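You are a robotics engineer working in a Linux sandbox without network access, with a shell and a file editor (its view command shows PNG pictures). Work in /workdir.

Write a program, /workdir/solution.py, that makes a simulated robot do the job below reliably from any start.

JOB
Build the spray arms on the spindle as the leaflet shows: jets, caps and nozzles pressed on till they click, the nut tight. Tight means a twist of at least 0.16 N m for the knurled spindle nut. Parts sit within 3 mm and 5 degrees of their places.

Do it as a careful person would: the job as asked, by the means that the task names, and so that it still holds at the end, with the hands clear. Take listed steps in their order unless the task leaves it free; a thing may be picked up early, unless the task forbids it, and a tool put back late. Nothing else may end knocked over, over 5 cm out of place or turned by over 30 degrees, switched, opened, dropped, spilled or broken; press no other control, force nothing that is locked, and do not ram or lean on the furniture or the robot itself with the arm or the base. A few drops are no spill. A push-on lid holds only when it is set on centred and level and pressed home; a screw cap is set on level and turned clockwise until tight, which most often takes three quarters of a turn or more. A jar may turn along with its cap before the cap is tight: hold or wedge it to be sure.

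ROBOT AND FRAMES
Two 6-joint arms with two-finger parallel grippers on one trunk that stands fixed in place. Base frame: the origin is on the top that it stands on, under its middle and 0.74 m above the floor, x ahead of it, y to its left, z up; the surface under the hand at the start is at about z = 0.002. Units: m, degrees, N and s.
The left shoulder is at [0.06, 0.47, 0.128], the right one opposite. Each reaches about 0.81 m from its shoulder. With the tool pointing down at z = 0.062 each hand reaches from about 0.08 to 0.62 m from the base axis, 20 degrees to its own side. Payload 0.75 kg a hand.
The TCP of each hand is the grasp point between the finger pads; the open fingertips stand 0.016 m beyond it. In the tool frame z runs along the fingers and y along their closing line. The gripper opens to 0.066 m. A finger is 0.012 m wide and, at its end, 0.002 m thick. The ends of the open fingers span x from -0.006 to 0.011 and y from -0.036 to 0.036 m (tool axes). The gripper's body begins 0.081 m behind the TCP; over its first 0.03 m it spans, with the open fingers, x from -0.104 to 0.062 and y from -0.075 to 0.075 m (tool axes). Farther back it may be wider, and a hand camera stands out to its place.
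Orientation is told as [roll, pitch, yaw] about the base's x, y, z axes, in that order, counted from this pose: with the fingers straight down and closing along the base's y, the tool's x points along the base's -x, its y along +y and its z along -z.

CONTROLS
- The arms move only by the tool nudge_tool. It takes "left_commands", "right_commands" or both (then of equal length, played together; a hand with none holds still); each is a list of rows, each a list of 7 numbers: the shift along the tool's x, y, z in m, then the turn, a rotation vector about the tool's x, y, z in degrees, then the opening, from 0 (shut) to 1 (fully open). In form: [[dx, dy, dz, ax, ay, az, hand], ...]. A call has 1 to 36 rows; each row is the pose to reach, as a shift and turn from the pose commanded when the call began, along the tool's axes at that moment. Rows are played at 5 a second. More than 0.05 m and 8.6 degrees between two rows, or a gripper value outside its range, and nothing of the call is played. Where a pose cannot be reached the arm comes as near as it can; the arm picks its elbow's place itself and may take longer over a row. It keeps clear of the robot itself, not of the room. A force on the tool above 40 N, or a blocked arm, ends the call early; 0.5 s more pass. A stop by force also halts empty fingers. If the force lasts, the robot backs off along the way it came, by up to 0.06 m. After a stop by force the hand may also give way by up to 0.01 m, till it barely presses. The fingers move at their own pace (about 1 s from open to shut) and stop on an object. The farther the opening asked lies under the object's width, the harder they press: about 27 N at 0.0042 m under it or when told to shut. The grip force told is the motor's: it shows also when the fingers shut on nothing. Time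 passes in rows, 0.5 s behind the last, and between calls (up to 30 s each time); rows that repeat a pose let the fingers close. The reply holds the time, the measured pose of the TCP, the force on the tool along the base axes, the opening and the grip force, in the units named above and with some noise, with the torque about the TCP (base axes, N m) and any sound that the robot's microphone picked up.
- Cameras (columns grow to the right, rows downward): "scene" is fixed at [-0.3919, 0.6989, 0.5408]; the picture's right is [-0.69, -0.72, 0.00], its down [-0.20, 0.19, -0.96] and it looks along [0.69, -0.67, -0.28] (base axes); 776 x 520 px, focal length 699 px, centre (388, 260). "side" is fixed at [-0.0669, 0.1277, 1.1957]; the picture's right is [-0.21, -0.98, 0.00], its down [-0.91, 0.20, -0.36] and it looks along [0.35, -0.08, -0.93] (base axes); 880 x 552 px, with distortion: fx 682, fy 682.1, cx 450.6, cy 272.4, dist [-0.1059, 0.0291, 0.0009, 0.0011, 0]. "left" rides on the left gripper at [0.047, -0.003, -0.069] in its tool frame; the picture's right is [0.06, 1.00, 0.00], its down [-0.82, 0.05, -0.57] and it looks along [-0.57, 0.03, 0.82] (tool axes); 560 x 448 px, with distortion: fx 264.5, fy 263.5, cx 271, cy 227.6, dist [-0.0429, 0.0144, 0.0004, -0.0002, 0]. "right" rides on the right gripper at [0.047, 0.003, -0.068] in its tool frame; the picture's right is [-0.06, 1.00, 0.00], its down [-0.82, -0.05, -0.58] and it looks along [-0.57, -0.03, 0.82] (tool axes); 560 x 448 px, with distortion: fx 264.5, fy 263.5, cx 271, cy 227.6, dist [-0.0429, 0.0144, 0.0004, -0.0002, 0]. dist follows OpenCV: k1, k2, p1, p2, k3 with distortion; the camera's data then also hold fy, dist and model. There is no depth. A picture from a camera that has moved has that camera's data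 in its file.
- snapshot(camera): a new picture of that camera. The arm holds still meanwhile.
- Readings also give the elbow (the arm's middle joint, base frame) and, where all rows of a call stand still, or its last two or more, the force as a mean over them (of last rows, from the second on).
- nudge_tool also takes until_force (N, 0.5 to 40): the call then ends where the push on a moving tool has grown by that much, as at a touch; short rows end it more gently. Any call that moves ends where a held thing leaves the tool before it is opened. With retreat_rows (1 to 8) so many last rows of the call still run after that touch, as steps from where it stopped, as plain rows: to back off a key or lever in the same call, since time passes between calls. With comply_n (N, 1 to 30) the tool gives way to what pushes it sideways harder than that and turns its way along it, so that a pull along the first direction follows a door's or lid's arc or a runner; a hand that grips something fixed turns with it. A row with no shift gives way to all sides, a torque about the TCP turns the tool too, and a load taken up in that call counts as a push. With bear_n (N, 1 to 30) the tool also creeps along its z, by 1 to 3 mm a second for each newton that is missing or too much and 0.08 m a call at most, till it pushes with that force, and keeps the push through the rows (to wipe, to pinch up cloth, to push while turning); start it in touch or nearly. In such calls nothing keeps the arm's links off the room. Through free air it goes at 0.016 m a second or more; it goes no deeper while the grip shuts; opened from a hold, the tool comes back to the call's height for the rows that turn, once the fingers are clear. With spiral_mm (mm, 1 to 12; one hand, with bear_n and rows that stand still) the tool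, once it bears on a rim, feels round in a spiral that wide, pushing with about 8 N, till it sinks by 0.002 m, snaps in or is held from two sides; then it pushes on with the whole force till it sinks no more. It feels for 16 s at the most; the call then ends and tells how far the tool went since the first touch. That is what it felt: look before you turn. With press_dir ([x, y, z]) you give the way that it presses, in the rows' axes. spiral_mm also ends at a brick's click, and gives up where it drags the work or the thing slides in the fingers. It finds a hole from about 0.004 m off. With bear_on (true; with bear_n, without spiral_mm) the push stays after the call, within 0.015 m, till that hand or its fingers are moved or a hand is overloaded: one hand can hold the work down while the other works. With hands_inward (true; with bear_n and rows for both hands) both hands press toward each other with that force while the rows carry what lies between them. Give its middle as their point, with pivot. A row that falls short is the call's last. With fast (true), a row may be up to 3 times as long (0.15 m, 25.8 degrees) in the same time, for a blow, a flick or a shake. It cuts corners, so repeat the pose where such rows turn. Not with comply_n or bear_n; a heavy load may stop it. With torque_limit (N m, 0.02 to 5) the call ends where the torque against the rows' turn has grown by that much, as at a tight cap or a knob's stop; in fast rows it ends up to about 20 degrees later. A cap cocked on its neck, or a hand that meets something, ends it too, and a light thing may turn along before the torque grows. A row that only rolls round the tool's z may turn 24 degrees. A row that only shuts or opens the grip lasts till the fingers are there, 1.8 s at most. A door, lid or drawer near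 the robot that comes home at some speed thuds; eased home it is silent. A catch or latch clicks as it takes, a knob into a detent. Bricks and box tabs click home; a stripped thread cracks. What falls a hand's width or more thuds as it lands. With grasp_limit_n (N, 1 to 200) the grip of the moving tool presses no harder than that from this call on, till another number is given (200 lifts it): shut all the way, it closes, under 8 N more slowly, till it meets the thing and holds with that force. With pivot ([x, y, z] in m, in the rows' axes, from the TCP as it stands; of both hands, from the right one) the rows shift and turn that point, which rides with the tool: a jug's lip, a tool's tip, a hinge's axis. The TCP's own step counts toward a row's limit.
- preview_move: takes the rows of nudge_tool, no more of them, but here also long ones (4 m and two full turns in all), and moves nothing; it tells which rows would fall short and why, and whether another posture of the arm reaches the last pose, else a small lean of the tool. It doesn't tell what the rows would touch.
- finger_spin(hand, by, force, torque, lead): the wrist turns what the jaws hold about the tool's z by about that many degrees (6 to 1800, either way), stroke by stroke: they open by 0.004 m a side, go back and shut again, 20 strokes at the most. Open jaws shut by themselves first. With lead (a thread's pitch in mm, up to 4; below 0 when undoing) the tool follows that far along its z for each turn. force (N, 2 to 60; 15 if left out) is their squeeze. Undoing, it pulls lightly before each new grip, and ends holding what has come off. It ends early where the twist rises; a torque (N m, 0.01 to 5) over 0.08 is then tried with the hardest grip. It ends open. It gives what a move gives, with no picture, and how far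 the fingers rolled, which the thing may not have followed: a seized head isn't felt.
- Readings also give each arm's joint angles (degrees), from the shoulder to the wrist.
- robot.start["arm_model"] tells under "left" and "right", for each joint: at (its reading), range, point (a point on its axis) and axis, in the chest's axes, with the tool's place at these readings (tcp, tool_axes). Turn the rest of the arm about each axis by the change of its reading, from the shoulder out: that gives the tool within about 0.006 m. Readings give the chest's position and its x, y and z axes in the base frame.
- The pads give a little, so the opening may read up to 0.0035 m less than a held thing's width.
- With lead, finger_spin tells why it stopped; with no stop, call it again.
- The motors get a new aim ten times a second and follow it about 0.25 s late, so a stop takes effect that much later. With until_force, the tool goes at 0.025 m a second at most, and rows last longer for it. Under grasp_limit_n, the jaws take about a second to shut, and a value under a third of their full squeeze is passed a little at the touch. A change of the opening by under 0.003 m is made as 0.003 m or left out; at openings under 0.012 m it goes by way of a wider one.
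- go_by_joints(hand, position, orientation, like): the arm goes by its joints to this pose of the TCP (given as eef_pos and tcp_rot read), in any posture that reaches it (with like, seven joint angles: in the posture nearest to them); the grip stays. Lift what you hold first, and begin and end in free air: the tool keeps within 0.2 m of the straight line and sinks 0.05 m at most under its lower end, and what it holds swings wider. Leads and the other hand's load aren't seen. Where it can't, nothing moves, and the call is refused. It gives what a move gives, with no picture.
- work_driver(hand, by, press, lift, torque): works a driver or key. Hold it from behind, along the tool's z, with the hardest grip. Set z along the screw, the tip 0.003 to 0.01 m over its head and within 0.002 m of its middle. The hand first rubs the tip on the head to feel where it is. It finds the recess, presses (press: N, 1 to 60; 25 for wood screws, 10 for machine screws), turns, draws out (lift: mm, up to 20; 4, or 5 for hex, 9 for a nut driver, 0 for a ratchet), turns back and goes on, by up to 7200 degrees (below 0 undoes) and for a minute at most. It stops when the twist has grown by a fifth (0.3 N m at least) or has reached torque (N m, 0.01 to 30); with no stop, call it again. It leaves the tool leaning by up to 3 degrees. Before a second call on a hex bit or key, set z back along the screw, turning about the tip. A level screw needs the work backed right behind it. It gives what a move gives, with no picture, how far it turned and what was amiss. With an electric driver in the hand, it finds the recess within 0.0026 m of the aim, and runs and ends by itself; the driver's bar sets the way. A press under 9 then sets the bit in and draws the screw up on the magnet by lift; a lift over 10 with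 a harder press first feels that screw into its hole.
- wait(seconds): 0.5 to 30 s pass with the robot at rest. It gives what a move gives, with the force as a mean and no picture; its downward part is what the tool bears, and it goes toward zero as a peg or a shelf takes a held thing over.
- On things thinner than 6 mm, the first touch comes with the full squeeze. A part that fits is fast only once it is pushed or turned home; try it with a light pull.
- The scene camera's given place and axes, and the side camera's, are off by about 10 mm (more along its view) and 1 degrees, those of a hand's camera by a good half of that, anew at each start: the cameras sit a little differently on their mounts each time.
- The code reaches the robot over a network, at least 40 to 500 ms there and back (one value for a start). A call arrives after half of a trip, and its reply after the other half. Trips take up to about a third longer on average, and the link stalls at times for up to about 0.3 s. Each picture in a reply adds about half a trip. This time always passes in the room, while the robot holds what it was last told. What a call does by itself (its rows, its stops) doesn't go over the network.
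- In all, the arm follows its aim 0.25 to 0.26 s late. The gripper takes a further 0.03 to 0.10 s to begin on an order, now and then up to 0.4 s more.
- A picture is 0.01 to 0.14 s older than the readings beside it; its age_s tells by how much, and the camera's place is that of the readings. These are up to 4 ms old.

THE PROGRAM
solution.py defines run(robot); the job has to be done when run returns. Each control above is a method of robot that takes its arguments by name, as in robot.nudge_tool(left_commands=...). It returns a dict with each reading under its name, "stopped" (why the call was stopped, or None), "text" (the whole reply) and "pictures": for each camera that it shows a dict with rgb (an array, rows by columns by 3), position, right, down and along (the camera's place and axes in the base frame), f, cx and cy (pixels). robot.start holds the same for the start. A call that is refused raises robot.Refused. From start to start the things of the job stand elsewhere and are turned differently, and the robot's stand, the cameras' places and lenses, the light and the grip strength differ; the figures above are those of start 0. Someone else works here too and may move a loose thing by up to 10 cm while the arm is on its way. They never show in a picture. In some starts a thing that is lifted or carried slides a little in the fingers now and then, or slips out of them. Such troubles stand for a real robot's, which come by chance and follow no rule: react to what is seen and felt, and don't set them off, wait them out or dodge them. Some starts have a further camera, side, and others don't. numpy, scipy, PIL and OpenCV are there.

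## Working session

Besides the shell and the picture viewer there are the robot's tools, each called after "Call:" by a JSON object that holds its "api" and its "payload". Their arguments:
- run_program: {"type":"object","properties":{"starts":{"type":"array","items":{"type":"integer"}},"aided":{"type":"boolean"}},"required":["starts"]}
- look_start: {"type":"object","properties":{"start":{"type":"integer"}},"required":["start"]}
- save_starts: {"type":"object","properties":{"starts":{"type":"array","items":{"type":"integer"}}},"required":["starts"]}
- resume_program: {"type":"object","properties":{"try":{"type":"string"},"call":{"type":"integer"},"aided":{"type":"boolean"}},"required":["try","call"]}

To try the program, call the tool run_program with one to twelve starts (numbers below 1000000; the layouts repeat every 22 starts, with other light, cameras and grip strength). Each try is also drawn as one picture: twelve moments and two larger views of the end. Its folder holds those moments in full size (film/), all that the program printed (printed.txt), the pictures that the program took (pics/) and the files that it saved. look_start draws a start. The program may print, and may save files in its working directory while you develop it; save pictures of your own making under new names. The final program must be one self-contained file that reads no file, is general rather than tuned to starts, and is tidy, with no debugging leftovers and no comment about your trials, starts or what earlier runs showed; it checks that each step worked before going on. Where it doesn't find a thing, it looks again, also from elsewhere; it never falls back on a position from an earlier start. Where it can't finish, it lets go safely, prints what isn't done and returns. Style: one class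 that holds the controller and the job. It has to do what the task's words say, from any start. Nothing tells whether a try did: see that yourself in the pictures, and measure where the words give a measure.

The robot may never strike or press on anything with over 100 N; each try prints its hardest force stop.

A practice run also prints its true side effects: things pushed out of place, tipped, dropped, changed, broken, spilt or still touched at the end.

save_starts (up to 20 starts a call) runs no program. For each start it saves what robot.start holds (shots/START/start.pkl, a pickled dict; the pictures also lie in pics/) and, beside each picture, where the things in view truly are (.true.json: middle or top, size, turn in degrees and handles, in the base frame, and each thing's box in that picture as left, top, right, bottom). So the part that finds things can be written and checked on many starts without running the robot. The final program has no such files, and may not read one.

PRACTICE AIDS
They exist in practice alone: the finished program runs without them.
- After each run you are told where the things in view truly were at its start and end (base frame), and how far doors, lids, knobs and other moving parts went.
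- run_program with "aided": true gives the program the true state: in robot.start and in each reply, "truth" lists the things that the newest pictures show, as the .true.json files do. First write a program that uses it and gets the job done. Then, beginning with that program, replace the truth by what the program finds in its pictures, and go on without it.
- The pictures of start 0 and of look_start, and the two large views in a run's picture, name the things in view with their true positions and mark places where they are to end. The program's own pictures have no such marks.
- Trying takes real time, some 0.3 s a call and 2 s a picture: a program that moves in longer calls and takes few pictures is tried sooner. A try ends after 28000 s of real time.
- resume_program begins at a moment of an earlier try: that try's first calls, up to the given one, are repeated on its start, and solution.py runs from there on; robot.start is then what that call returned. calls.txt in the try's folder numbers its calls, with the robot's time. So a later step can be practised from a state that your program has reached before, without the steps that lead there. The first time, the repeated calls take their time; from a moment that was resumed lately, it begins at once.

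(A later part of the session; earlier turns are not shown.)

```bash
        raise Trouble(f"the {kind.name} will not sit straight in the fingers")

    def make_room(self):
        """Move aside the parts that the hand could no longer take straight once the arms are on the spindle."""
        for part in list(self.loose):
            points = cloud([self.stand] + self.planned[:1 + (part.kind in (NOZZLE, WASHER, NUT))])
            tools = (self.grip_pose(part, yaw * DEG, 0.0) for yaw in range(-120, 181, 20))
            if not part.kind.stubs and all(hand_gap(points, lifted(tool, 0), 2 * part.kind.radius + 16 * MM) < 10 * MM for tool in tools):
                self.pick(part)
                self.set_down()

    # ------------------------------------------------------------ building

    def on_spindle(self, height, yaw=0.0):
        return self.stand.place @ pose(height * UP, turn(yaw * UP))

    def mounted(self, kind):
        return next(item for item in self.stack if item.kind is kind)

    def thread(self, kind):
        """Slide a part down the spindle onto the stack."""
        seat = seat_height(len(self.stack))
        self.fetch(kind)
        yaws = [yaw for yaw in (kind.yaw, kind.yaw - np.pi) if self.reaches(self.holding_at(self.on_spindle(SPINDLE_TOP + 30 * MM, yaw)))]
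        if not yaws:
            raise Trouble(f"the {kind.name} sits too slanted in the fingers")
        yaw = yaws[0]
        self.travel(self.holding_at(self.on_spindle(SPINDLE_TOP + 18 * MM, yaw)))
        for height, within in ((9 * MM, 2 * MM), (4 * MM, 0.9 * MM)):
            self.check_grip(self.look())
            self.settle(self.holding_at(self.on_spindle(SPINDLE_TOP + height, yaw)), within)
        tips_over_foot = self.tips[2] - (self.tool @ self.held.place)[2, 3]
        lowest = max(seat + 3 * MM, SPINDLE_TOP - 83 * MM - tips_over_foot)
        for height in [height for height in (SPINDLE_TOP - 8 * MM, SHAFT_TOP - 9 * MM) if height > lowest] + [lowest]:
            self.move(self.holding_at(self.on_spindle(height, yaw)), pace=8 * MM)
            debug("  down", ((self.tool @ self.held.place)[:3, 3] - self.on_spindle(height)[:3, 3]) / MM, self.reply["right_ft_force"])
            if (self.tool @ self.held.place)[2, 3] > height + 5 * MM:
                raise Trouble(f"the {kind.name} catches on the spindle")
        part = self.let_go(13 * MM)
        self.lost_at = middle(part)
        self.move(lifted(self.tool, SPINDLE_TOP + 20 * MM - self.tips[2]), pace=20 * MM)
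        for side in (0, 50, -50):
            if side:
                self.travel(hand_pose(self.on_spindle(SPINDLE_TOP + 25 * MM)[:3, 3], side * DEG))
            place, share = fit_shape([self.look()], kind.shape, self.on_spindle(seat, yaw),
                                     doubts(0.7, 0.7, 2, yaw=3 if kind.stubs else 0.01), (5, 3, 2, 1.5), self.fixed + self.stack)
            debug("  on spindle", share, (place[:3, 3] - self.on_spindle(seat)[:3, 3]) / MM, heading(place) / DEG)
            if share > 0.4 and place[2, 3] < seat + 4 * MM:
                part.place = self.on_spindle(seat, heading(place) - heading(self.stand.place))
                self.stack.append(part)
                return
        raise Trouble(f"the {kind.name} is not on its seat")

    def track(self, arm, views):
        """Follow a mounted arm's turn in the views; returns its exact place."""
        covers = [self.stand] + [item for item in self.stack if item is not arm]
        fits = []
        for angle in sorted(np.arange(-90, 90, 3), key=abs):
            start = arm.place @ pose(rotation=turn(angle * DEG * UP))
            fits.append(fit_shape(views, arm.shape, start, doubts(1, 1, 0.7, tilt=0.4, yaw=2), (6, 4, 2, 1.5), covers))
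            if fits[-1][1] > SURE:
                break
        place, share = max(fits, key=lambda fit: fit[1])
        debug("  track", share, len(fits), place)
        if share < 0.3:
            raise Trouble(f"the {arm.kind.name} is not to be seen on the spindle")
        arm.place = pose(arm.place[:3, 3], turn(heading(place) * UP))
        return place

    def find_stub(self, arm, y, views):
        """The middle of a stub's top."""
        place, share = fit_shape(views, arm.kind.stubs[y][1:], self.track(arm, views), doubts(0.6, 0.6, 0.05), (2.5, 1.5, 1.5))
        debug("  stub", share, carry(place, [0, y, arm.kind.stub_top]) / MM)
        return carry(place, [0, y, arm.kind.stub_top])

    def lower_onto(self, point, target, depth):
        """Lower a point of the tool onto a target till it is that much deeper or meets resistance; returns how deep it got."""
        for _ in range(14):
            if carry(self.tool, point)[2] > target[2] + 1.5 * MM:
                self.trim(point, target, 0.3 * MM)
            lag = self.sink(2.5 * MM)
            debug("  sink", (carry(self.tool, point) - target) / MM, lag / MM, self.reply["right_ft_force"][2])
            if lag > 4 * MM or carry(self.tool, point)[2] < target[2] - depth:
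                break
        return target[2] - carry(self.tool, point)[2]

    def bear_till_click(self):
        """Push harder step by step, then ease off; returns whether it clicked, and how low the fingers' ends got."""
        clicks, lowest = self.clicks, 1.0
        for force in range(6, 31, 4):
            going = self.bear(force)
            lowest = min(lowest, self.tips[2])
            debug("  bear", force, self.tips / MM, self.reply["right_ft_force"][2], self.clicks - clicks)
            if self.clicks > clicks or not going:
                break
        self.bear(-2)
        return self.clicks > clicks, lowest

    def press(self, arm_kind, y):
        """Press the leaflet's part onto a stub of an arm till it clicks."""
        arm, kind = self.mounted(arm_kind), arm_kind.fittings[y]
        self.fetch(kind)
        stub = carry(arm.place, [0, y, arm_kind.stub_top])
        yaws = [heading(arm.place) - arm_kind.yaw + quarter * np.pi / 2 for quarter in (-1, 0, 1)]
        best = self.best_choice([(abs(wrapped(yaw)), self.holding_at(pose(stub - 10 * MM * UP, turn(yaw * UP))), turn(yaw * UP))
                                 for yaw in map(wrapped, [yaw if abs(wrapped(yaws[1])) < np.pi / 2 else yaw + np.pi for yaw in yaws])],
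                                self.width + 7 * MM, arm)
        if not best:
            raise Trouble(f"there is no room to press the {kind.name} on")
        debug("press", kind.name, y / MM, best[0], best[1])
        self.travel(self.holding_at(pose(stub + 25 * MM * UP, best[2])))
        for _ in range(3):
            views = []
            for height in (14 * MM, 5 * MM, None):
                views.append(self.look())
                self.check_grip(views[-1])
                if not self.sits_straight():
                    raise Trouble(f"the {kind.name} has shifted in the fingers")
                stub = self.find_stub(arm, y, views)
                if height:
                    self.settle(self.holding_at(pose(stub + height * UP, best[2])))
            clicks = self.clicks
            if self.lower_onto(self.held.place[:3, 3], stub, 6 * MM) > 3 * MM:
                break
            debug("  MISSED")
            self.move(lifted(self.tool, 25 * MM), pace=8 * MM)
        else:
            raise Trouble(f"the {kind.name} does not go onto its stub")
        tips_over_foot = self.tips[2] - (self.tool @ self.held.place)[2, 3]
        clicked, lowest = (True, 0.0) if self.clicks > clicks else self.bear_till_click()
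        debug("  depth", clicked, (lowest - tips_over_foot - stub[2]) / MM)
        if not clicked and lowest - tips_over_foot > stub[2] - 5 * MM:
            raise Trouble(f"the {kind.name} jams on its stub")
        self.let_go(7 * MM)
        fittings = {**arm.fittings, y: kind}
        vars(arm).update(vars(thing(arm_kind, arm.place, fitted_shape(arm_kind, fittings))), fittings=fittings)
        self.move(lifted(self.tool, 35 * MM), pace=12 * MM)
        if not clicked:
            self.press_on_top(arm, y)

    def press_on_top(self, arm, y):
        """Press a part that sits on its stub home with the shut fingers."""
        kind = arm.fittings[y]
        self.opening = 0
        top = carry(self.track(arm, [self.look()]), [0, y, arm.kind.bar.z1 + 2 * MM + kind.height])
        self.settle(hand_pose(top + 6 * MM * UP, heading(self.tool)))
        self.lower_onto(TIPS, top, 2 * MM)
        if not self.bear_till_click()[0]:
            self.faults.append(f"a {kind.name} has not clicked")
        self.move(lifted(self.tool, 25 * MM), pace=12 * MM)

    def align(self, kind):
        """Turn an arm to the leaflet's direction, with the fingers astride it."""
        arm, width = self.mounted(kind), 2 * kind.bar.a

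        def astride(side, quarter, turned):
            place = arm.place @ pose(rotation=turn(-turned * UP))
            return hand_pose(carry(place, [0, side * 0.68 * kind.bar.b, 0.4 * kind.bar.z1]), heading(place) + quarter)

        for _ in range(5):
            self.opening = FULL_OPENING
            self.travel(hand_pose(carry(self.stand.place, [-0.02, 0, SPINDLE_TOP + 50 * MM])))
            self.track(arm, [self.look()])
            error = wrapped(heading(arm.place) - heading(self.stand.place) - kind.yaw, np.pi)
            debug("align", kind.name, error / DEG)
            if abs(error) < 1.8 * DEG:
                return
            error = np.clip(error, -30 * DEG, 30 * DEG)
            ways = [(side, quarter) for side in (-1, 1) for quarter in (-np.pi / 2, np.pi / 2) if self.reaches(astride(side, quarter, error))]
            best = self.best_choice([(0, astride(*way, 0), way) for way in ways], width + 14 * MM, arm)
            if not best:
                break
            _, tool, way = best
            self.opening = width + 14 * MM
            self.travel(lifted(tool, 40 * MM))
            self.settle(tool)
            self.set_fingers(width + 1.5 * MM)
            self.move(*[astride(*way, turned) for turned in np.linspace(0, error, int(abs(error) / (8 * DEG)) + 2)[1:]], pace=4 * MM)
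            self.settle(astride(*way, error), 1 * MM, 3 * MM)
            self.set_fingers(width + 14 * MM)
            arm.place = arm.place @ pose(rotation=turn(-error * UP))
            self.move(lifted(self.tool, 40 * MM), pace=12 * MM)
        raise Trouble(f"the {kind.name} is not in line")

    def set_nut(self):
        """Set the nut level on the thread and start it."""
        self.fetch(NUT)
        self.travel(self.holding_at(self.on_spindle(SPINDLE_TOP + 18 * MM)))
        for height in (9 * MM, 5 * MM):
            self.check_grip(self.look())
            if not self.sits_straight():
                raise Trouble("the spindle nut has shifted in the fingers")
            self.settle(self.holding_at(self.on_spindle(SPINDLE_TOP + height)))
        if self.lower_onto(self.held.place[:3, 3], self.on_spindle(SPINDLE_TOP)[:3, 3], 8 * MM) < 2.5 * MM:
            raise Trouble("the spindle nut does not go onto the thread")
        self.roll(165 * DEG, 15 * DEG, torque_limit=0.22)
        self.relax()
        self.stack.append(self.let_go(12 * MM))

    def grip_nut(self):
        """Wind the wrist back and take the nut on the spindle anew; returns its height."""
        nut = self.stack[-1]
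        self.opening = 2 * NUT.radius + 12 * MM
        if flat_distance(self.tips, middle(nut)) > 10 * MM:
            self.travel(lifted(self.grip_pose(nut, 0.0, 0.0), 30 * MM))
        for angle in (-150, -90, -150):
            self.roll(angle * DEG, 22 * DEG)
            place, share = fit_shape([self.look()], NUT.shape, self.on_spindle(nut.place[2, 3]), doubts(1, 1, 2), (6, 4, 2, 1.5))
            debug("  nut", share, place)
            if share > 0.4:
                nut.place = place
                self.settle(self.grip_pose(nut, heading(self.tool), 0.0), 1.2 * MM)
                self.set_fingers(0)
                return place[2, 3]
        self.lost_at = middle(self.stack.pop())
        raise Trouble("the spindle nut is not to be seen on the spindle")

    def twist_tight(self):
        """Twist on in small steps; True if the nut takes a firm twist twice running."""
        self.relax()
        firm = 0
        while self.aim[5] < 168 * DEG and firm < 2:
            self.roll(self.aim[5] + 3 * DEG, 5 * DEG)
            firm = firm + 1 if self.reply["right_torque"][2] > 0.36 else 0
            debug("  twist", self.joints[5] / DEG, (self.aim[5] - self.joints[5]) / DEG, self.reply["right_torque"][2])
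        return firm == 2

    def take_nut_off(self):
        self.note(self.robot.finger_spin(hand="right", by=-720, force=25, lead=-1.25))
        self.opening = 0
        self.relax()
        self.set_fingers(0)
        nut = self.stack.pop()
        nut.place = nut.gripped = centred_in_fingers(NUT, inverse(self.tool) @ nut.place)
        self.held = nut

    def screw_nut(self):
        """Turn the nut on, stroke by stroke, till it stands on the shaft's shoulder and takes the twist."""
        if self.missing(NUT) or self.stack[-1].kind is not NUT:
            self.set_nut()
        heights = []
        for _ in range(16):
            heights.append(self.grip_nut())
            low = heights[-1] < max(SHAFT_TOP + 3 * MM, heights[0] - 4 * MM)
            if not low and len(heights) > 3 and heights[-4] - heights[-1] < 1 * MM:
                self.take_nut_off()
                raise Trouble("the spindle nut does not run down the thread")
            free = self.roll(150 * DEG, (9 if low else 20) * DEG, torque_limit=0.18) and self.reply["right_torque"][2] < 0.2
            debug("  stroke", free, self.joints[5] / DEG, self.reply["right_torque"][2])
            tight = low and not free and self.twist_tight()
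            self.relax()
            self.set_fingers(2 * NUT.radius + 12 * MM)
            if tight:
                self.move(lifted(self.tool, 45 * MM), pace=15 * MM)
                return
        raise Trouble("the spindle nut does not get tight")

    # ------------------------------------------------------------ the job

    def steps(self):
        """The leaflet's steps, each with its name."""
        steps = [("find the stand and the parts", self.get_bearings), ("make room for the arms", self.make_room)]
        for kind in STACK:
            steps.append((f"put a {kind.name} on the spindle", partial(self.thread, kind)))
            if kind.stubs:
                steps += [(f"press a {part.name} onto the {kind.name}", partial(self.press, kind, y)) for y, part in kind.fittings.items()]
        steps.append(("screw the nut tight", self.screw_nut))
        return steps + [(f"line up the {kind.name}", partial(self.align, kind)) for kind in (WASH_ARM, RINSE_ARM)]

    def back_off(self):
        """Get the hand up and empty."""
        self.relax()
        if self.held and not self.grips():
            self.lost_at, self.held = self.tips, None
        if not self.held:
            self.set_fingers(min(self.width + 10 * MM, FULL_OPENING))
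        by_spindle = self.stand is not None and flat_distance(self.tips, self.stand.place[:3, 3]) < 30 * MM
        self.move(self.at_level(self.tool, max(self.tips[2] + 30 * MM, by_spindle * (SPINDLE_TOP + 45 * MM))), pace=12 * MM)
        if self.held:
            self.set_down()

    def attempt(self, step, tries=8):
        """Do a step, backing off and trying again after a trouble; True if it worked."""
        for tried in range(tries):
            try:
                if tried:
                    self.back_off()
                step()
                return True
            except (Trouble, self.robot.Refused) as trouble:
                print(f"Trouble: {trouble}")
                debug("TROUBLE", trouble)
        return False

    def withdraw(self):
        if self.held:
            self.back_off()
        if self.stand:
            self.travel(hand_pose(np.array([0.28, -0.44, 0.26])))

    def build(self):
        self.relax()
        steps = self.steps()
        while steps and self.attempt(steps[0][1]):
            steps.pop(0)
        self.attempt(self.withdraw, 3)
        left = self.faults + [name for name, _ in steps]
        print("Not done: " + "; ".join(left) if left else "The spray arms are built.")


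def run(robot):
    Builder(robot).build()
''')
sub('src/7_survey.py',("""# the middle of the grip, in the tool frame
""","""# the middle of the grip, in the tool frame


def seat_height(count):
    \"\"\"How high the stack is with so many parts.\"\"\"
    return COLLAR_TOP + sum(round(kind.height, 3) for kind in STACK[:count])


def centred_in_fingers(kind, place):
    \"\"\"A part's place in the tool's frame, once the fingers have closed on it.\"\"\"
    axis = place[:3, 2] * [1, 0, 1] / np.hypot(place[0, 2], place[2, 2])
    centre = carry(place, kind.height / 2 * UP) * [1, 0, 1] + [0, 0.7 * MM, 0]
    return pose(centre - axis * kind.height / 2, np.array([np.cross([0, 1, 0], axis), [0, 1, 0], axis]).T)
"""))
sub('src/8_control.py',('''"""Push straight down with about that force (N), each joint taking its share."""''','''"""Push straight down with about that force (N), each joint taking its share; False if the robot stopped it."""'''),
("        self.play([(self.aim + aim) / 2, aim, aim])","        return self.play([(self.aim + aim) / 2, aim, aim])"))
sub('src/9_job.py',("hand_gap(points, lifted(tool, 0), 2","hand_gap(points, tool, 2"),
("""        yaws = [heading(arm.place) - arm_kind.yaw + quarter * np.pi / 2 for quarter in (-1, 0, 1)]
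        best = self.best_choice([(abs(wrapped(yaw)), self.holding_at(pose(stub - 10 * MM * UP, turn(yaw * UP))), turn(yaw * UP))
                                 for yaw in map(wrapped, [yaw if abs(wrapped(yaws[1])) < np.pi / 2 else yaw + np.pi for yaw in yaws])],
                                self.width + 7 * MM, arm)
""","""        yaws = wrapped(heading(arm.place), np.pi / 2) + np.array([-90, 0, 90]) * DEG
        choices = [(abs(yaw), self.holding_at(pose(stub - 10 * MM * UP, turn(yaw * UP))), turn(yaw * UP)) for yaw in yaws]
        best = self.best_choice(choices, self.width + 7 * MM, arm)
"""))
E
sh build.sh; python -m pyflakes core.py 2>/dev/null; cat > tmp/sim.py <<'E'
import sys,pickle,io; sys.path.insert(0,'/workdir'); sys.path.insert(0,'/workdir/tmp')
from gb import *
for s in map(int,sys.argv[1:]):
    core.LOG=io.StringIO(); b,V=get(s); b.clear_of_robot=lambda way:True
    moved=[]
    b.pick=lambda p:moved.append((p.kind.name,np.round(p.place[:2,3]/MM))); b.set_down=lambda:None
    b.make_room(); print(s,[k.name for k in KINDS if b.missing(k)],moved, ' '.join(l.split()[-7] for l in core.LOG.getvalue().split('\n') if 'found' in l) if 0 else '')
    b.stack=[thing(RING,b.on_spindle(.04)),b.planned[0]]
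    b.held=thing(WASH_JET,centred_in_fingers(WASH_JET,pose([.004,0,.021],DOWNWARD))); b.width=.0156
    for y in (.048,-.048,.08):
        stub=carry(b.stack[1].place,[0,y,.026]); 
        ch=[(abs(yaw), b.holding_at(pose(stub - 10 * MM * UP, turn(yaw * UP))), yaw/DEG) for yaw in np.array([-90,0,90])*DEG]
        r=b.best_choice(ch,.0226,b.stack[1]); print(y,r and (r[0],r[2]))
    t=time.time(); c=next(b.ways_to_set_down()); print(c[3][1][:3,3],time.time()-t)
E
python tmp/sim.py 2 21
```

```text
time 15.201470375061035
2 [] [('bearing ring', array([ 351., -413.])), ('rinse nozzle', array([ 413., -272.])), ('rinse nozzle', array([ 217., -288.]))] 
0.048 (np.float64(1.5707963267948966), np.float64(-90.0))
-0.048 (np.float64(1.5707963267948966), np.float64(90.0))
0.08 (np.float64(1.5707963267948966), np.float64(-90.0))
[ 0.41 -0.42  0.02] 0.689159631729126
time 15.163721323013306
21 [] [('spindle nut', array([ 256., -305.])), ('wash jet', array([ 382., -297.])), ('rinse nozzle', array([ 200., -269.]))] 
0.048 (np.float64(1.5707963267948966), np.float64(-90.0))
-0.048 (np.float64(1.5707963267948966), np.float64(90.0))
0.08 (np.float64(1.5707963267948966), np.float64(-90.0))
[ 0.43 -0.38  0.02] 0.5720739364624023
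```

```bash
cd /workdir; ls; wc -l src/*; cat src/9_job.py
```

```text
__pycache__
ba.py
build.sh
cal0.py
core.py
dev.py
devlog.py
devsol.py
dimfit.py
ex.py
exp.py
fric.py
kin.py
lk.py
models.py
off.py
old
pics
plot_st.py
rp.py
runs
shots
solution.py
src
stair.py
start0
t1.py
t2.py
t3.py
t4.py
tmp
tools.py
   65 src/1_head.py
   59 src/2_arm.py
  231 src/3_vision.py
   51 src/4_calib.py
  207 src/5_find.py
   73 src/6_plan.py
   29 src/7_survey.py
  216 src/8_control.py
  627 src/9_job.py
 1558 total

    def tour(self, stops, turned=0.0):
        """Views from stops of the survey, with the hand turned by some more degrees."""
        views, self.opening = [], FULL_OPENING
        for x, y, z, yaw, lean in stops:
            goal = hand_pose(np.array([x, y, z]), (yaw + turned) * DEG, lean * DEG)
            if self.stand is None:
                self.move(goal)
            else:
                self.travel(self.pulled_in(goal))
            views.append(self.look())
        return views

    def calibrate(self, views):
        """Find the joints' offsets and the camera's seat with which the views agree; returns the points that they share."""
        matches = matched_rays(views)
        if not matches:
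            return np.zeros((0, 3))
        doubt = np.r_[np.array([2, 2, 3, 3, 3, 0.1, 0.1, 0.7, 0.7, 0.7]) * DEG, [8 * MM] * 3]

        def cameras(state):
            state = state * doubt
            self.offsets, self.flex = np.r_[0, state[:5]], np.r_[0, state[5:7], 0, 0, 0]
            self.mount = pose(self.told_mount[:3, 3] + state[10:], turn(state[7:10]) @ self.told_mount[:3, :3])
            return np.array([self.true_pose(view.joints) @ self.mount for view in views])

        state, pixel = np.zeros(len(doubt)), 1 / views[0].lens[0, 0]
        for scale in np.geomspace(30, 0.4, 16):
            gaps = ray_gaps(cameras(state), *matches) / pixel
            slopes = np.array([ray_gaps(cameras(state + 1e-4 * unit), *matches) / pixel - gaps for unit in np.eye(len(state))]).T / 1e-4
            step = 0 * state
            for _ in range(3):
                pull = 1 / (1 + ((gaps + slopes @ step) / scale) ** 2) ** 2 / max(scale, 1) ** 2
                step = -np.linalg.solve(slopes.T @ (slopes * pull[:, None]) + np.eye(len(state)), slopes.T @ (pull * gaps) + state)
            state += step
        return meeting_points(cameras(state), *matches)

    def get_bearings(self):
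        """Calibrate, find the stand and level the frame by it, then find all else."""
        views = []
        for turned in (0, 20, -20):
            views += self.tour(SURVEY, turned)
            points = self.calibrate(views)
            views = [self.placed(view) for view in views]
            found = sightings(views, bench_picture(views, []), STAND, [])
            if len(points) > 1000 and found and found[0][0] > SURE:
                break
        else:
            raise Trouble("the stand is not to be seen")
        place = found[0][1]
        place = fit_shape(nearest_views(views, carry(place, 0.05 * UP), 16), STAND.shape, place, doubts(2, 2, 2, 1, 1), (3, 2, 1.5))[0]
        self.stand = thing(STAND, pose(place[:3, 3] * [1, 1, 0], turn(wrapped(heading(place), np.pi) * UP)))
        self.base = self.stand.place @ inverse(place @ pose(rotation=turn((heading(self.stand.place) - heading(place)) * UP)))
        views = [self.placed(view) for view in views]
        self.fixed = [self.stand] + leaflet(carry(self.base, points))
        self.planned = [thing(kind, self.on_spindle(seat_height(k), kind.yaw), fitted_shape(kind, kind.fittings))
                        for k, kind in enumerate(STACK) if kind.stubs]
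        picture = self.take_stock(views, KINDS)
        self.clutter = np.vstack([ROBOT_BASES, clutter(picture, cloud(self.fixed + self.loose))])
        self.free_spots = plain_cells(picture, self.stand.place[:3, 3])
        debug("stand", self.stand.place, self.offsets / DEG, self.mount[:3, 3] / MM, [kind.name for kind in KINDS if self.missing(kind)].__repr__())

    def missing(self, kind):
        """How many parts of a kind are not accounted for."""
        kinds = [item.kind for item in self.loose + self.stack] + [used for item in self.stack for used in item.fittings.values()]
        return kind.count - sum(other is kind for other in kinds)

    def take_stock(self, views, kinds, fallen=False):
        """Add the missing parts that the views show to the loose things; returns the picture of the bench."""
        covers = self.fixed + self.stack
        picture = bench_picture(views, covers)
        for kind in kinds:
            for score, place in sightings(views, picture, kind, covers, fallen) if self.missing(kind) else ():
                part = thing(kind, place)
                alone = all(flat_distance(middle(part), middle(other)) > 0.7 * (kind.radius + other.kind.radius) for other in self.loose)
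                if score > SURE and alone and self.missing(kind):
                    self.loose.append(part)
                    debug("found", kind.name, score, place)
        return picture

    def search(self, kind):
        """Look for the missing parts of a kind, first where one was last missed, then all over the bench and from other sides."""
        around = sorted(SURVEY, key=lambda stop: flat_distance(stop, self.lost_at))[:7]
        for stops, turned in (([stop for stop in SURVEY if stop in around], 0), (SURVEY, 0), (SURVEY, -35)):
            if self.missing(kind):
                self.take_stock(self.tour(stops, turned), [kind], fallen=True)

    # ------------------------------------------------------------ planning moves

    def obstacles(self, *without):
        return np.vstack([self.clutter, cloud([item for item in self.fixed + self.stack + self.loose
                                               if not any(item is other for other in without)])])

    def room(self, points, tool, opening):
        """How far arm, hand and load keep from the points at this pose."""
        gap = min(hand_gap(points, tool, opening), forearm_gap(points, self.joints_for(tool)))
        if self.held:
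            gap = min(gap, block_gap(carry(inverse(tool @ self.held.place), points), self.held.points.min(0), self.held.points.max(0)))
        return gap

    def pulled_in(self, tool):
        """The pose, shifted toward the shoulder as far as it takes to reach it."""
        inward = (SHOULDER - tool[:3, 3]) * [1, 1, 0]
        poses = (pose(share * inward) @ tool for share in np.arange(0, 0.4, 0.01))
        return next((near for near in poses if self.reaches(near)), tool)

    def at_level(self, tool, level):
        return self.pulled_in(lifted(tool, level - carry(tool, TIPS)[2]))

    def travel(self, goal):
        """Go up, across and down to a pose, no higher than it takes to keep clear."""
        points, opening = self.obstacles(), self.width if self.held else max(self.opening, self.width)
        lowest, upright_gap, routes = max(self.tips[2], carry(goal, TIPS)[2]), 1.0, []
        for level in [lowest] + [level for level in np.arange(0.07, 0.28, 0.025) if level > lowest]:
            ends = [self.at_level(end, level) for end in (self.tool, goal)]
            way = [ends[0]] + [self.true_pose(joints) for joints in self.path(*ends, 15 * MM)]
            gaps = [self.room(points, tool, opening) for tool in way]
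            upright_gap = min(upright_gap, gaps[0], gaps[-1])
            by_base = min(flat_distance(carry(tool, TIPS), SHOULDER) for tool in way) < 0.19
            gap = min(min(gaps), upright_gap + 12 * MM, level - 0.1 if by_base else 1.0)
            routes.append((gap - 0.02 * level, ends))
            if gap > 14 * MM:
                break
        gap, ends = max(routes, key=lambda route: route[0])
        if gap < -5 * MM:
            raise Trouble("there is no free way for the hand")
        stops = [self.tool] + ends + [goal]
        self.move(*[stop for before, stop in zip(stops, stops[1:]) if np.abs(stop - before).max() > 1e-4] or [goal])

    def clear_of_robot(self, way):
        """Whether the robot's own check lets the hand come down through these poses, with a little to spare."""
        inward = min(((base - way[0][:3, 3]) * [1, 1, 0] for base in (SHOULDER, UP)), key=np.linalg.norm)
        if np.linalg.norm(inward) > 0.24:
            return True
        ends = [self.at_level(end, 0.2) for end in (self.tool, way[0])]
        aims = [self.joints_for(ends[0])] + self.path(*ends, 1.0)[::-1][::3][::-1]
        aims += [self.joints_for(pose(0.04 * inward) @ tool) for tool in way[::-1]]
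        return "short" not in self.robot.preview_move(right_commands=self.rows(aims))["text"]

    def best_choice(self, choices, opening, *without):
        """Of (cost, pose of the tool, ...) choices, the cheapest once tight room on the way down counts too; or None."""
        points = self.obstacles(*without)
        queue = sorted((choice[0], k, False) for k, choice in enumerate(choices))
        while queue:
            cost, k, weighed = heapq.heappop(queue)
            way = [lifted(choices[k][1], height * MM) for height in (0, 15, 30, 45)]
            if weighed and self.clear_of_robot(way):
                return cost, *choices[k][1:]
            if not weighed and self.reaches(way[0]) and self.reaches(way[-1]):
                near = points[np.linalg.norm(points - way[0][:3, 3], axis=1) < 0.5]
                gap = min(min(hand_gap(near, step, opening) for step in way), forearm_gap(near, self.joints_for(way[0])))
                failures = sum(np.abs(way[0] - other)[:3].max(0) @ [1, 1, 1, 20] < 0.7 for other in self.failed_grips)
                if gap > -1 * MM:
                    heapq.heappush(queue, (cost + max(0, 7 - gap / MM) ** 2 + 3 * failures, k, True))
        return None

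    def grip_pose(self, part, yaw, lean):
        """The tool's pose for taking a part; the nut is held on the wrist's own axis."""
        rotation, centre = hand_pose(UP, yaw, lean)[:3, :3], middle(part)
        if tilt(part.place) < 45 * DEG:
            centre = carry(part.place, (part.kind.grip + 4 * MM + 2 * MM * abs(np.sin(lean))) * UP)
        return pose(centre - rotation @ (PADS * [part.kind is not NUT, 1, 1]), rotation)

    def plan_grip(self, part):
        """Yaw, lean and opening for taking a part; a fallen one is taken with the lean that helps most to stand it up."""
        kind, axis, upright = part.kind, part.place[:3, 2], tilt(part.place) < 45 * DEG
        yaws = np.arange(-170, 181, 10) * DEG
        if kind.stubs:
            ways = [(heading(part.place) + side, lean * DEG) for side in (-np.pi, 0, np.pi) for lean in range(0, 36, 5)]
        elif upright:
            ways = [(yaw, lean * DEG) for yaw in yaws for lean in (0, 12, 20, 28, 35, 40, 45, -12, -22)]
        else:
            yaws = yaws if tilt(part.place) > 135 * DEG else [np.arctan2(-axis[1], -axis[0])]
            ways = [(yaw, lean * DEG) for yaw in yaws for lean in (45, 38, 30, 15, 0)]
            ways += [(wrapped(yaw + np.pi), -lean * DEG) for yaw in yaws for lean in (35, 28, 15, 0)]
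        choices = [(abs(yaw) / (30 * DEG) + (8 * (lean != 0) + abs(lean) / (3 * DEG) if upright else 45 - abs(lean) / DEG),
                    self.grip_pose(part, yaw, lean), yaw, lean) for yaw, lean in ways]
        plans = []
        for extra, spare in ((0, 16 * MM), (5, 9 * MM)):
            best = None if plans and plans[0][0] < extra else self.best_choice(choices, 2 * kind.radius + spare, part)
            if best:
                plans.append((best[0] + extra, *best[2:], 2 * kind.radius + spare))
        if not plans:
            raise Trouble(f"the {kind.name} is out of reach")
        return min(plans)[1:]

    # ------------------------------------------------------------ taking and setting down

    def forget(self, part):
        self.loose, self.lost_at = [item for item in self.loose if item is not part], middle(part)

    def pick(self, part):
        """Take a loose part, looking at it all the way down."""
        kind = part.kind
        yaw, lean, self.opening = self.plan_grip(part)
        debug("pick", kind.name, part.place, yaw / DEG, lean / DEG, self.opening / MM)
        self.failed_grips.append(self.grip_pose(part, yaw, lean))
        self.travel(lifted(self.grip_pose(part, yaw, lean), 45 * MM))
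        views, covers, doubt = [], self.fixed + self.stack, doubts(1, 1, 1, tilt=2, yaw=1)
        for height, within in ((22 * MM, 2.5 * MM), (0.0, 1.2 * MM), (None, None)):
            views.append(self.look())
            if len(views) == 1:
                place, score = locate(views, kind, part.place, 10 * MM, covers)
            else:
                place, score = fit_shape(views[-1:], kind.shape, part.place, doubt, (3, 2, 1.5), covers)
            debug("  seen", score, place)
            if score < (0.4 if len(views) == 1 else 0.3):
                self.forget(part)
                raise Trouble(f"the {kind.name} is no longer where it was")
            if kind.stubs or 45 * DEG < tilt(place) < 135 * DEG:
                yaw += wrapped(heading(place) - heading(part.place))
            part.place = fit_shape(views, kind.shape, place, doubt, (2, 1.5), covers)[0]
            if height is not None:
                self.settle(lifted(self.grip_pose(part, yaw, lean), height), within)
        debug("  at grip", (self.tips - carry(self.grip_pose(part, yaw, lean), TIPS)) / MM)
        self.set_fingers(0)
        self.forget(part)
        if abs(self.width - 2 * kind.radius) > 4 * MM:
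            raise Trouble(f"the fingers missed the {kind.name}")
        part.home, part.gripped, part.shifted = part.place, centred_in_fingers(kind, inverse(self.tool) @ part.place), False
        part.place, self.held = part.gripped, part
        self.move(lifted(self.tool, 35 * MM), pace=15 * MM)
        self.check_grip(self.look())
        self.failed_grips.pop()

    def check_grip(self, view):
        """See how the held part sits between the fingers, and whether it has slid or tipped there."""
        held, view = self.held, self.from_hand(view)
        doubt = np.array([1 * MM, 1 * MM, 1 * MM, 0.7 * DEG, 3 * DEG, (2 if held.kind.stubs else 0.01) * DEG])

        def fit(angle, slide):
            start = pose(PADS + slide * MM * UP, turn([0, angle * DEG, 0])) @ pose(-PADS) @ held.gripped
            place, share = fit_shape([view], held.shape, start, doubt, (4, 2.5, 1.5, 1.5))
            return share - 0.002 * abs(angle) - 0.004 * abs(slide), place

        share, held.place = fit(0, 0)
        change = inverse(held.gripped) @ held.place
        if share < (0.42 if held.kind.stubs else 0.6) or np.linalg.norm(change[:2, 3]) > 1.6 * MM or abs(change[2, 3]) > 2 * MM:
            fits = [fit(angle, slide) for angle in (0, -10, 10, -22, 22, -36, 36) for slide in (0, 2, -2, 4, 6, 9)]
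            share, place = max(fits, key=lambda result: result[0])
            debug("  SHIFT", share, (place[:3, 3] - held.gripped[:3, 3]) / MM, place[:3, 2] / DEG)
            if share < 0.3:
                held.place = held.gripped
< truncated lines 288-383 >
...etch(kind)
        yaws = [yaw for yaw in (kind.yaw, kind.yaw - np.pi) if self.reaches(self.holding_at(self.on_spindle(SPINDLE_TOP + 30 * MM, yaw)))]
        if not yaws:
            raise Trouble(f"the {kind.name} sits too slanted in the fingers")
        yaw = yaws[0]
        self.travel(self.holding_at(self.on_spindle(SPINDLE_TOP + 18 * MM, yaw)))
        for height, within in ((9 * MM, 2 * MM), (4 * MM, 0.9 * MM)):
            self.check_grip(self.look())
            self.settle(self.holding_at(self.on_spindle(SPINDLE_TOP + height, yaw)), within)
        tips_over_foot = self.tips[2] - (self.tool @ self.held.place)[2, 3]
        lowest = max(seat + 3 * MM, SPINDLE_TOP - 83 * MM - tips_over_foot)
        for height in [height for height in (SPINDLE_TOP - 8 * MM, SHAFT_TOP - 9 * MM) if height > lowest] + [lowest]:
            self.move(self.holding_at(self.on_spindle(height, yaw)), pace=8 * MM)
            debug("  down", ((self.tool @ self.held.place)[:3, 3] - self.on_spindle(height)[:3, 3]) / MM, self.reply["right_ft_force"])
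            if (self.tool @ self.held.place)[2, 3] > height + 5 * MM:
                raise Trouble(f"the {kind.name} catches on the spindle")
        part = self.let_go(13 * MM)
        self.lost_at = middle(part)
        self.move(lifted(self.tool, SPINDLE_TOP + 20 * MM - self.tips[2]), pace=20 * MM)
        for side in (0, 50, -50):
            if side:
                self.travel(hand_pose(self.on_spindle(SPINDLE_TOP + 25 * MM)[:3, 3], side * DEG))
            place, share = fit_shape([self.look()], kind.shape, self.on_spindle(seat, yaw),
                                     doubts(0.7, 0.7, 2, yaw=3 if kind.stubs else 0.01), (5, 3, 2, 1.5), self.fixed + self.stack)
            debug("  on spindle", share, (place[:3, 3] - self.on_spindle(seat)[:3, 3]) / MM, heading(place) / DEG)
            if share > 0.4 and place[2, 3] < seat + 4 * MM:
                part.place = self.on_spindle(seat, heading(place) - heading(self.stand.place))
                self.stack.append(part)
                return
        raise Trouble(f"the {kind.name} is not on its seat")

    def track(self, arm, views):
        """Follow a mounted arm's turn in the views; returns its exact place."""
        covers = [self.stand] + [item for item in self.stack if item is not arm]
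        fits = []
        for angle in sorted(np.arange(-90, 90, 3), key=abs):
            start = arm.place @ pose(rotation=turn(angle * DEG * UP))
            fits.append(fit_shape(views, arm.shape, start, doubts(1, 1, 0.7, tilt=0.4, yaw=2), (6, 4, 2, 1.5), covers))
            if fits[-1][1] > SURE:
                break
        place, share = max(fits, key=lambda fit: fit[1])
        debug("  track", share, len(fits), place)
        if share < 0.3:
            raise Trouble(f"the {arm.kind.name} is not to be seen on the spindle")
        arm.place = pose(arm.place[:3, 3], turn(heading(place) * UP))
        return place

    def find_stub(self, arm, y, views):
        """The middle of a stub's top."""
        place, share = fit_shape(views, arm.kind.stubs[y][1:], self.track(arm, views), doubts(0.6, 0.6, 0.05), (2.5, 1.5, 1.5))
        debug("  stub", share, carry(place, [0, y, arm.kind.stub_top]) / MM)
        return carry(place, [0, y, arm.kind.stub_top])

    def lower_onto(self, point, target, depth):
        """Lower a point of the tool onto a target till it is that much deeper or meets resistance; returns how deep it got."""
        for _ in range(14):
            if carry(self.tool, point)[2] > target[2] + 1.5 * MM:
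                self.trim(point, target, 0.3 * MM)
            lag = self.sink(2.5 * MM)
            debug("  sink", (carry(self.tool, point) - target) / MM, lag / MM, self.reply["right_ft_force"][2])
            if lag > 4 * MM or carry(self.tool, point)[2] < target[2] - depth:
                break
        return target[2] - carry(self.tool, point)[2]

    def bear_till_click(self):
        """Push harder step by step, then ease off; returns whether it clicked, and how low the fingers' ends got."""
        clicks, lowest = self.clicks, 1.0
        for force in range(6, 31, 4):
            going = self.bear(force)
            lowest = min(lowest, self.tips[2])
            debug("  bear", force, self.tips / MM, self.reply["right_ft_force"][2], self.clicks - clicks)
            if self.clicks > clicks or not going:
                break
        self.bear(-2)
        return self.clicks > clicks, lowest

    def press(self, arm_kind, y):
        """Press the leaflet's part onto a stub of an arm till it clicks."""
        arm, kind = self.mounted(arm_kind), arm_kind.fittings[y]
        self.fetch(kind)
        stub = carry(arm.place, [0, y, arm_kind.stub_top])
        yaws = wrapped(heading(arm.place), np.pi / 2) + np.array([-90, 0, 90]) * DEG
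        choices = [(abs(yaw), self.holding_at(pose(stub - 10 * MM * UP, turn(yaw * UP))), turn(yaw * UP)) for yaw in yaws]
        best = self.best_choice(choices, self.width + 7 * MM, arm)
        if not best:
            raise Trouble(f"there is no room to press the {kind.name} on")
        debug("press", kind.name, y / MM, best[0], best[1])
        self.travel(self.holding_at(pose(stub + 25 * MM * UP, best[2])))
        for _ in range(3):
            views = []
            for height in (14 * MM, 5 * MM, None):
                views.append(self.look())
                self.check_grip(views[-1])
                if not self.sits_straight():
                    raise Trouble(f"the {kind.name} has shifted in the fingers")
                stub = self.find_stub(arm, y, views)
                if height:
                    self.settle(self.holding_at(pose(stub + height * UP, best[2])))
            clicks = self.clicks
            if self.lower_onto(self.held.place[:3, 3], stub, 6 * MM) > 3 * MM:
                break
            debug("  MISSED")
            self.move(lifted(self.tool, 25 * MM), pace=8 * MM)
        else:
            raise Trouble(f"the {kind.name} does not go onto its stub")
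        tips_over_foot = self.tips[2] - (self.tool @ self.held.place)[2, 3]
        clicked, lowest = (True, 0.0) if self.clicks > clicks else self.bear_till_click()
        debug("  depth", clicked, (lowest - tips_over_foot - stub[2]) / MM)
        if not clicked and lowest - tips_over_foot > stub[2] - 5 * MM:
            raise Trouble(f"the {kind.name} jams on its stub")
        self.let_go(7 * MM)
        fittings = {**arm.fittings, y: kind}
        vars(arm).update(vars(thing(arm_kind, arm.place, fitted_shape(arm_kind, fittings))), fittings=fittings)
        self.move(lifted(self.tool, 35 * MM), pace=12 * MM)
        if not clicked:
            self.press_on_top(arm, y)

    def press_on_top(self, arm, y):
        """Press a part that sits on its stub home with the shut fingers."""
        kind = arm.fittings[y]
        self.opening = 0
        top = carry(self.track(arm, [self.look()]), [0, y, arm.kind.bar.z1 + 2 * MM + kind.height])
        self.settle(hand_pose(top + 6 * MM * UP, heading(self.tool)))
        self.lower_onto(TIPS, top, 2 * MM)
        if not self.bear_till_click()[0]:
            self.faults.append(f"a {kind.name} has not clicked")
        self.move(lifted(self.tool, 25 * MM), pace=12 * MM)

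    def align(self, kind):
        """Turn an arm to the leaflet's direction, with the fingers astride it."""
        arm, width = self.mounted(kind), 2 * kind.bar.a

        def astride(side, quarter, turned):
            place = arm.place @ pose(rotation=turn(-turned * UP))
            return hand_pose(carry(place, [0, side * 0.68 * kind.bar.b, 0.4 * kind.bar.z1]), heading(place) + quarter)

        for _ in range(5):
            self.opening = FULL_OPENING
            self.travel(hand_pose(carry(self.stand.place, [-0.02, 0, SPINDLE_TOP + 50 * MM])))
            self.track(arm, [self.look()])
            error = wrapped(heading(arm.place) - heading(self.stand.place) - kind.yaw, np.pi)
            debug("align", kind.name, error / DEG)
            if abs(error) < 1.8 * DEG:
                return
            error = np.clip(error, -30 * DEG, 30 * DEG)
            ways = [(side, quarter) for side in (-1, 1) for quarter in (-np.pi / 2, np.pi / 2) if self.reaches(astride(side, quarter, error))]
            best = self.best_choice([(0, astride(*way, 0), way) for way in ways], width + 14 * MM, arm)
            if not best:
                break
            _, tool, way = best
            self.opening = width + 14 * MM
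            self.travel(lifted(tool, 40 * MM))
            self.settle(tool)
            self.set_fingers(width + 1.5 * MM)
            self.move(*[astride(*way, turned) for turned in np.linspace(0, error, int(abs(error) / (8 * DEG)) + 2)[1:]], pace=4 * MM)
            self.settle(astride(*way, error), 1 * MM, 3 * MM)
            self.set_fingers(width + 14 * MM)
            arm.place = arm.place @ pose(rotation=turn(-error * UP))
            self.move(lifted(self.tool, 40 * MM), pace=12 * MM)
        raise Trouble(f"the {kind.name} is not in line")

    def set_nut(self):
        """Set the nut level on the thread and start it."""
        self.fetch(NUT)
        self.travel(self.holding_at(self.on_spindle(SPINDLE_TOP + 18 * MM)))
        for height in (9 * MM, 5 * MM):
            self.check_grip(self.look())
            if not self.sits_straight():
                raise Trouble("the spindle nut has shifted in the fingers")
            self.settle(self.holding_at(self.on_spindle(SPINDLE_TOP + height)))
        if self.lower_onto(self.held.place[:3, 3], self.on_spindle(SPINDLE_TOP)[:3, 3], 8 * MM) < 2.5 * MM:
            raise Trouble("the spindle nut does not go onto the thread")
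        self.roll(165 * DEG, 15 * DEG, torque_limit=0.22)
        self.relax()
        self.stack.append(self.let_go(12 * MM))

    def grip_nut(self):
        """Wind the wrist back and take the nut on the spindle anew; returns its height."""
        nut = self.stack[-1]
        self.opening = 2 * NUT.radius + 12 * MM
        if flat_distance(self.tips, middle(nut)) > 10 * MM:
            self.travel(lifted(self.grip_pose(nut, 0.0, 0.0), 30 * MM))
        for angle in (-150, -90, -150):
            self.roll(angle * DEG, 22 * DEG)
            place, share = fit_shape([self.look()], NUT.shape, self.on_spindle(nut.place[2, 3]), doubts(1, 1, 2), (6, 4, 2, 1.5))
            debug("  nut", share, place)
            if share > 0.4:
                nut.place = place
                self.settle(self.grip_pose(nut, heading(self.tool), 0.0), 1.2 * MM)
                self.set_fingers(0)
                return place[2, 3]
        self.lost_at = middle(self.stack.pop())
        raise Trouble("the spindle nut is not to be seen on the spindle")

    def twist_tight(self):
        """Twist on in small steps; True if the nut takes a firm twist twice running."""
        self.relax()
        firm = 0
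        while self.aim[5] < 168 * DEG and firm < 2:
            self.roll(self.aim[5] + 3 * DEG, 5 * DEG)
            firm = firm + 1 if self.reply["right_torque"][2] > 0.36 else 0
            debug("  twist", self.joints[5] / DEG, (self.aim[5] - self.joints[5]) / DEG, self.reply["right_torque"][2])
        return firm == 2

    def take_nut_off(self):
        self.note(self.robot.finger_spin(hand="right", by=-720, force=25, lead=-1.25))
        self.opening = 0
        self.relax()
        self.set_fingers(0)
        nut = self.stack.pop()
        nut.place = nut.gripped = centred_in_fingers(NUT, inverse(self.tool) @ nut.place)
        self.held = nut

    def screw_nut(self):
        """Turn the nut on, stroke by stroke, till it stands on the shaft's shoulder and takes the twist."""
        if self.missing(NUT) or self.stack[-1].kind is not NUT:
            self.set_nut()
        heights = []
        for _ in range(16):
            heights.append(self.grip_nut())
            low = heights[-1] < max(SHAFT_TOP + 3 * MM, heights[0] - 4 * MM)
            if not low and len(heights) > 3 and heights[-4] - heights[-1] < 1 * MM:
                self.take_nut_off()
                raise Trouble("the spindle nut does not run down the thread")
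            free = self.roll(150 * DEG, (9 if low else 20) * DEG, torque_limit=0.18) and self.reply["right_torque"][2] < 0.2
            debug("  stroke", free, self.joints[5] / DEG, self.reply["right_torque"][2])
            tight = low and not free and self.twist_tight()
            self.relax()
            self.set_fingers(2 * NUT.radius + 12 * MM)
            if tight:
                self.move(lifted(self.tool, 45 * MM), pace=15 * MM)
                return
        raise Trouble("the spindle nut does not get tight")

    # ------------------------------------------------------------ the job

    def steps(self):
        """The leaflet's steps, each with its name."""
        steps = [("find the stand and the parts", self.get_bearings), ("make room for the arms", self.make_room)]
        for kind in STACK:
            steps.append((f"put a {kind.name} on the spindle", partial(self.thread, kind)))
            if kind.stubs:
                steps += [(f"press a {part.name} onto the {kind.name}", partial(self.press, kind, y)) for y, part in kind.fittings.items()]
        steps.append(("screw the nut tight", self.screw_nut))
        return steps + [(f"line up the {kind.name}", partial(self.align, kind)) for kind in (WASH_ARM, RINSE_ARM)]

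    def back_off(self):
        """Get the hand up and empty."""
        self.relax()
        if self.held and not self.grips():
            self.lost_at, self.held = self.tips, None
        if not self.held:
            self.set_fingers(min(self.width + 10 * MM, FULL_OPENING))
        by_spindle = self.stand is not None and flat_distance(self.tips, self.stand.place[:3, 3]) < 30 * MM
        self.move(self.at_level(self.tool, max(self.tips[2] + 30 * MM, by_spindle * (SPINDLE_TOP + 45 * MM))), pace=12 * MM)
        if self.held:
            self.set_down()

    def attempt(self, step, tries=8):
        """Do a step, backing off and trying again after a trouble; True if it worked."""
        for tried in range(tries):
            try:
                if tried:
                    self.back_off()
                step()
                return True
            except (Trouble, self.robot.Refused) as trouble:
                print(f"Trouble: {trouble}")
                debug("TROUBLE", trouble)
        return False

    def withdraw(self):
        if self.held:
            self.back_off()
        if self.stand:
            self.travel(hand_pose(np.array([0.28, -0.44, 0.26])))

    def build(self):
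        self.relax()
        steps = self.steps()
        while steps and self.attempt(steps[0][1]):
            steps.pop(0)
        self.attempt(self.withdraw, 3)
        left = self.faults + [name for name, _ in steps]
        print("Not done: " + "; ".join(left) if left else "The spray arms are built.")


def run(robot):
    Builder(robot).build()
```

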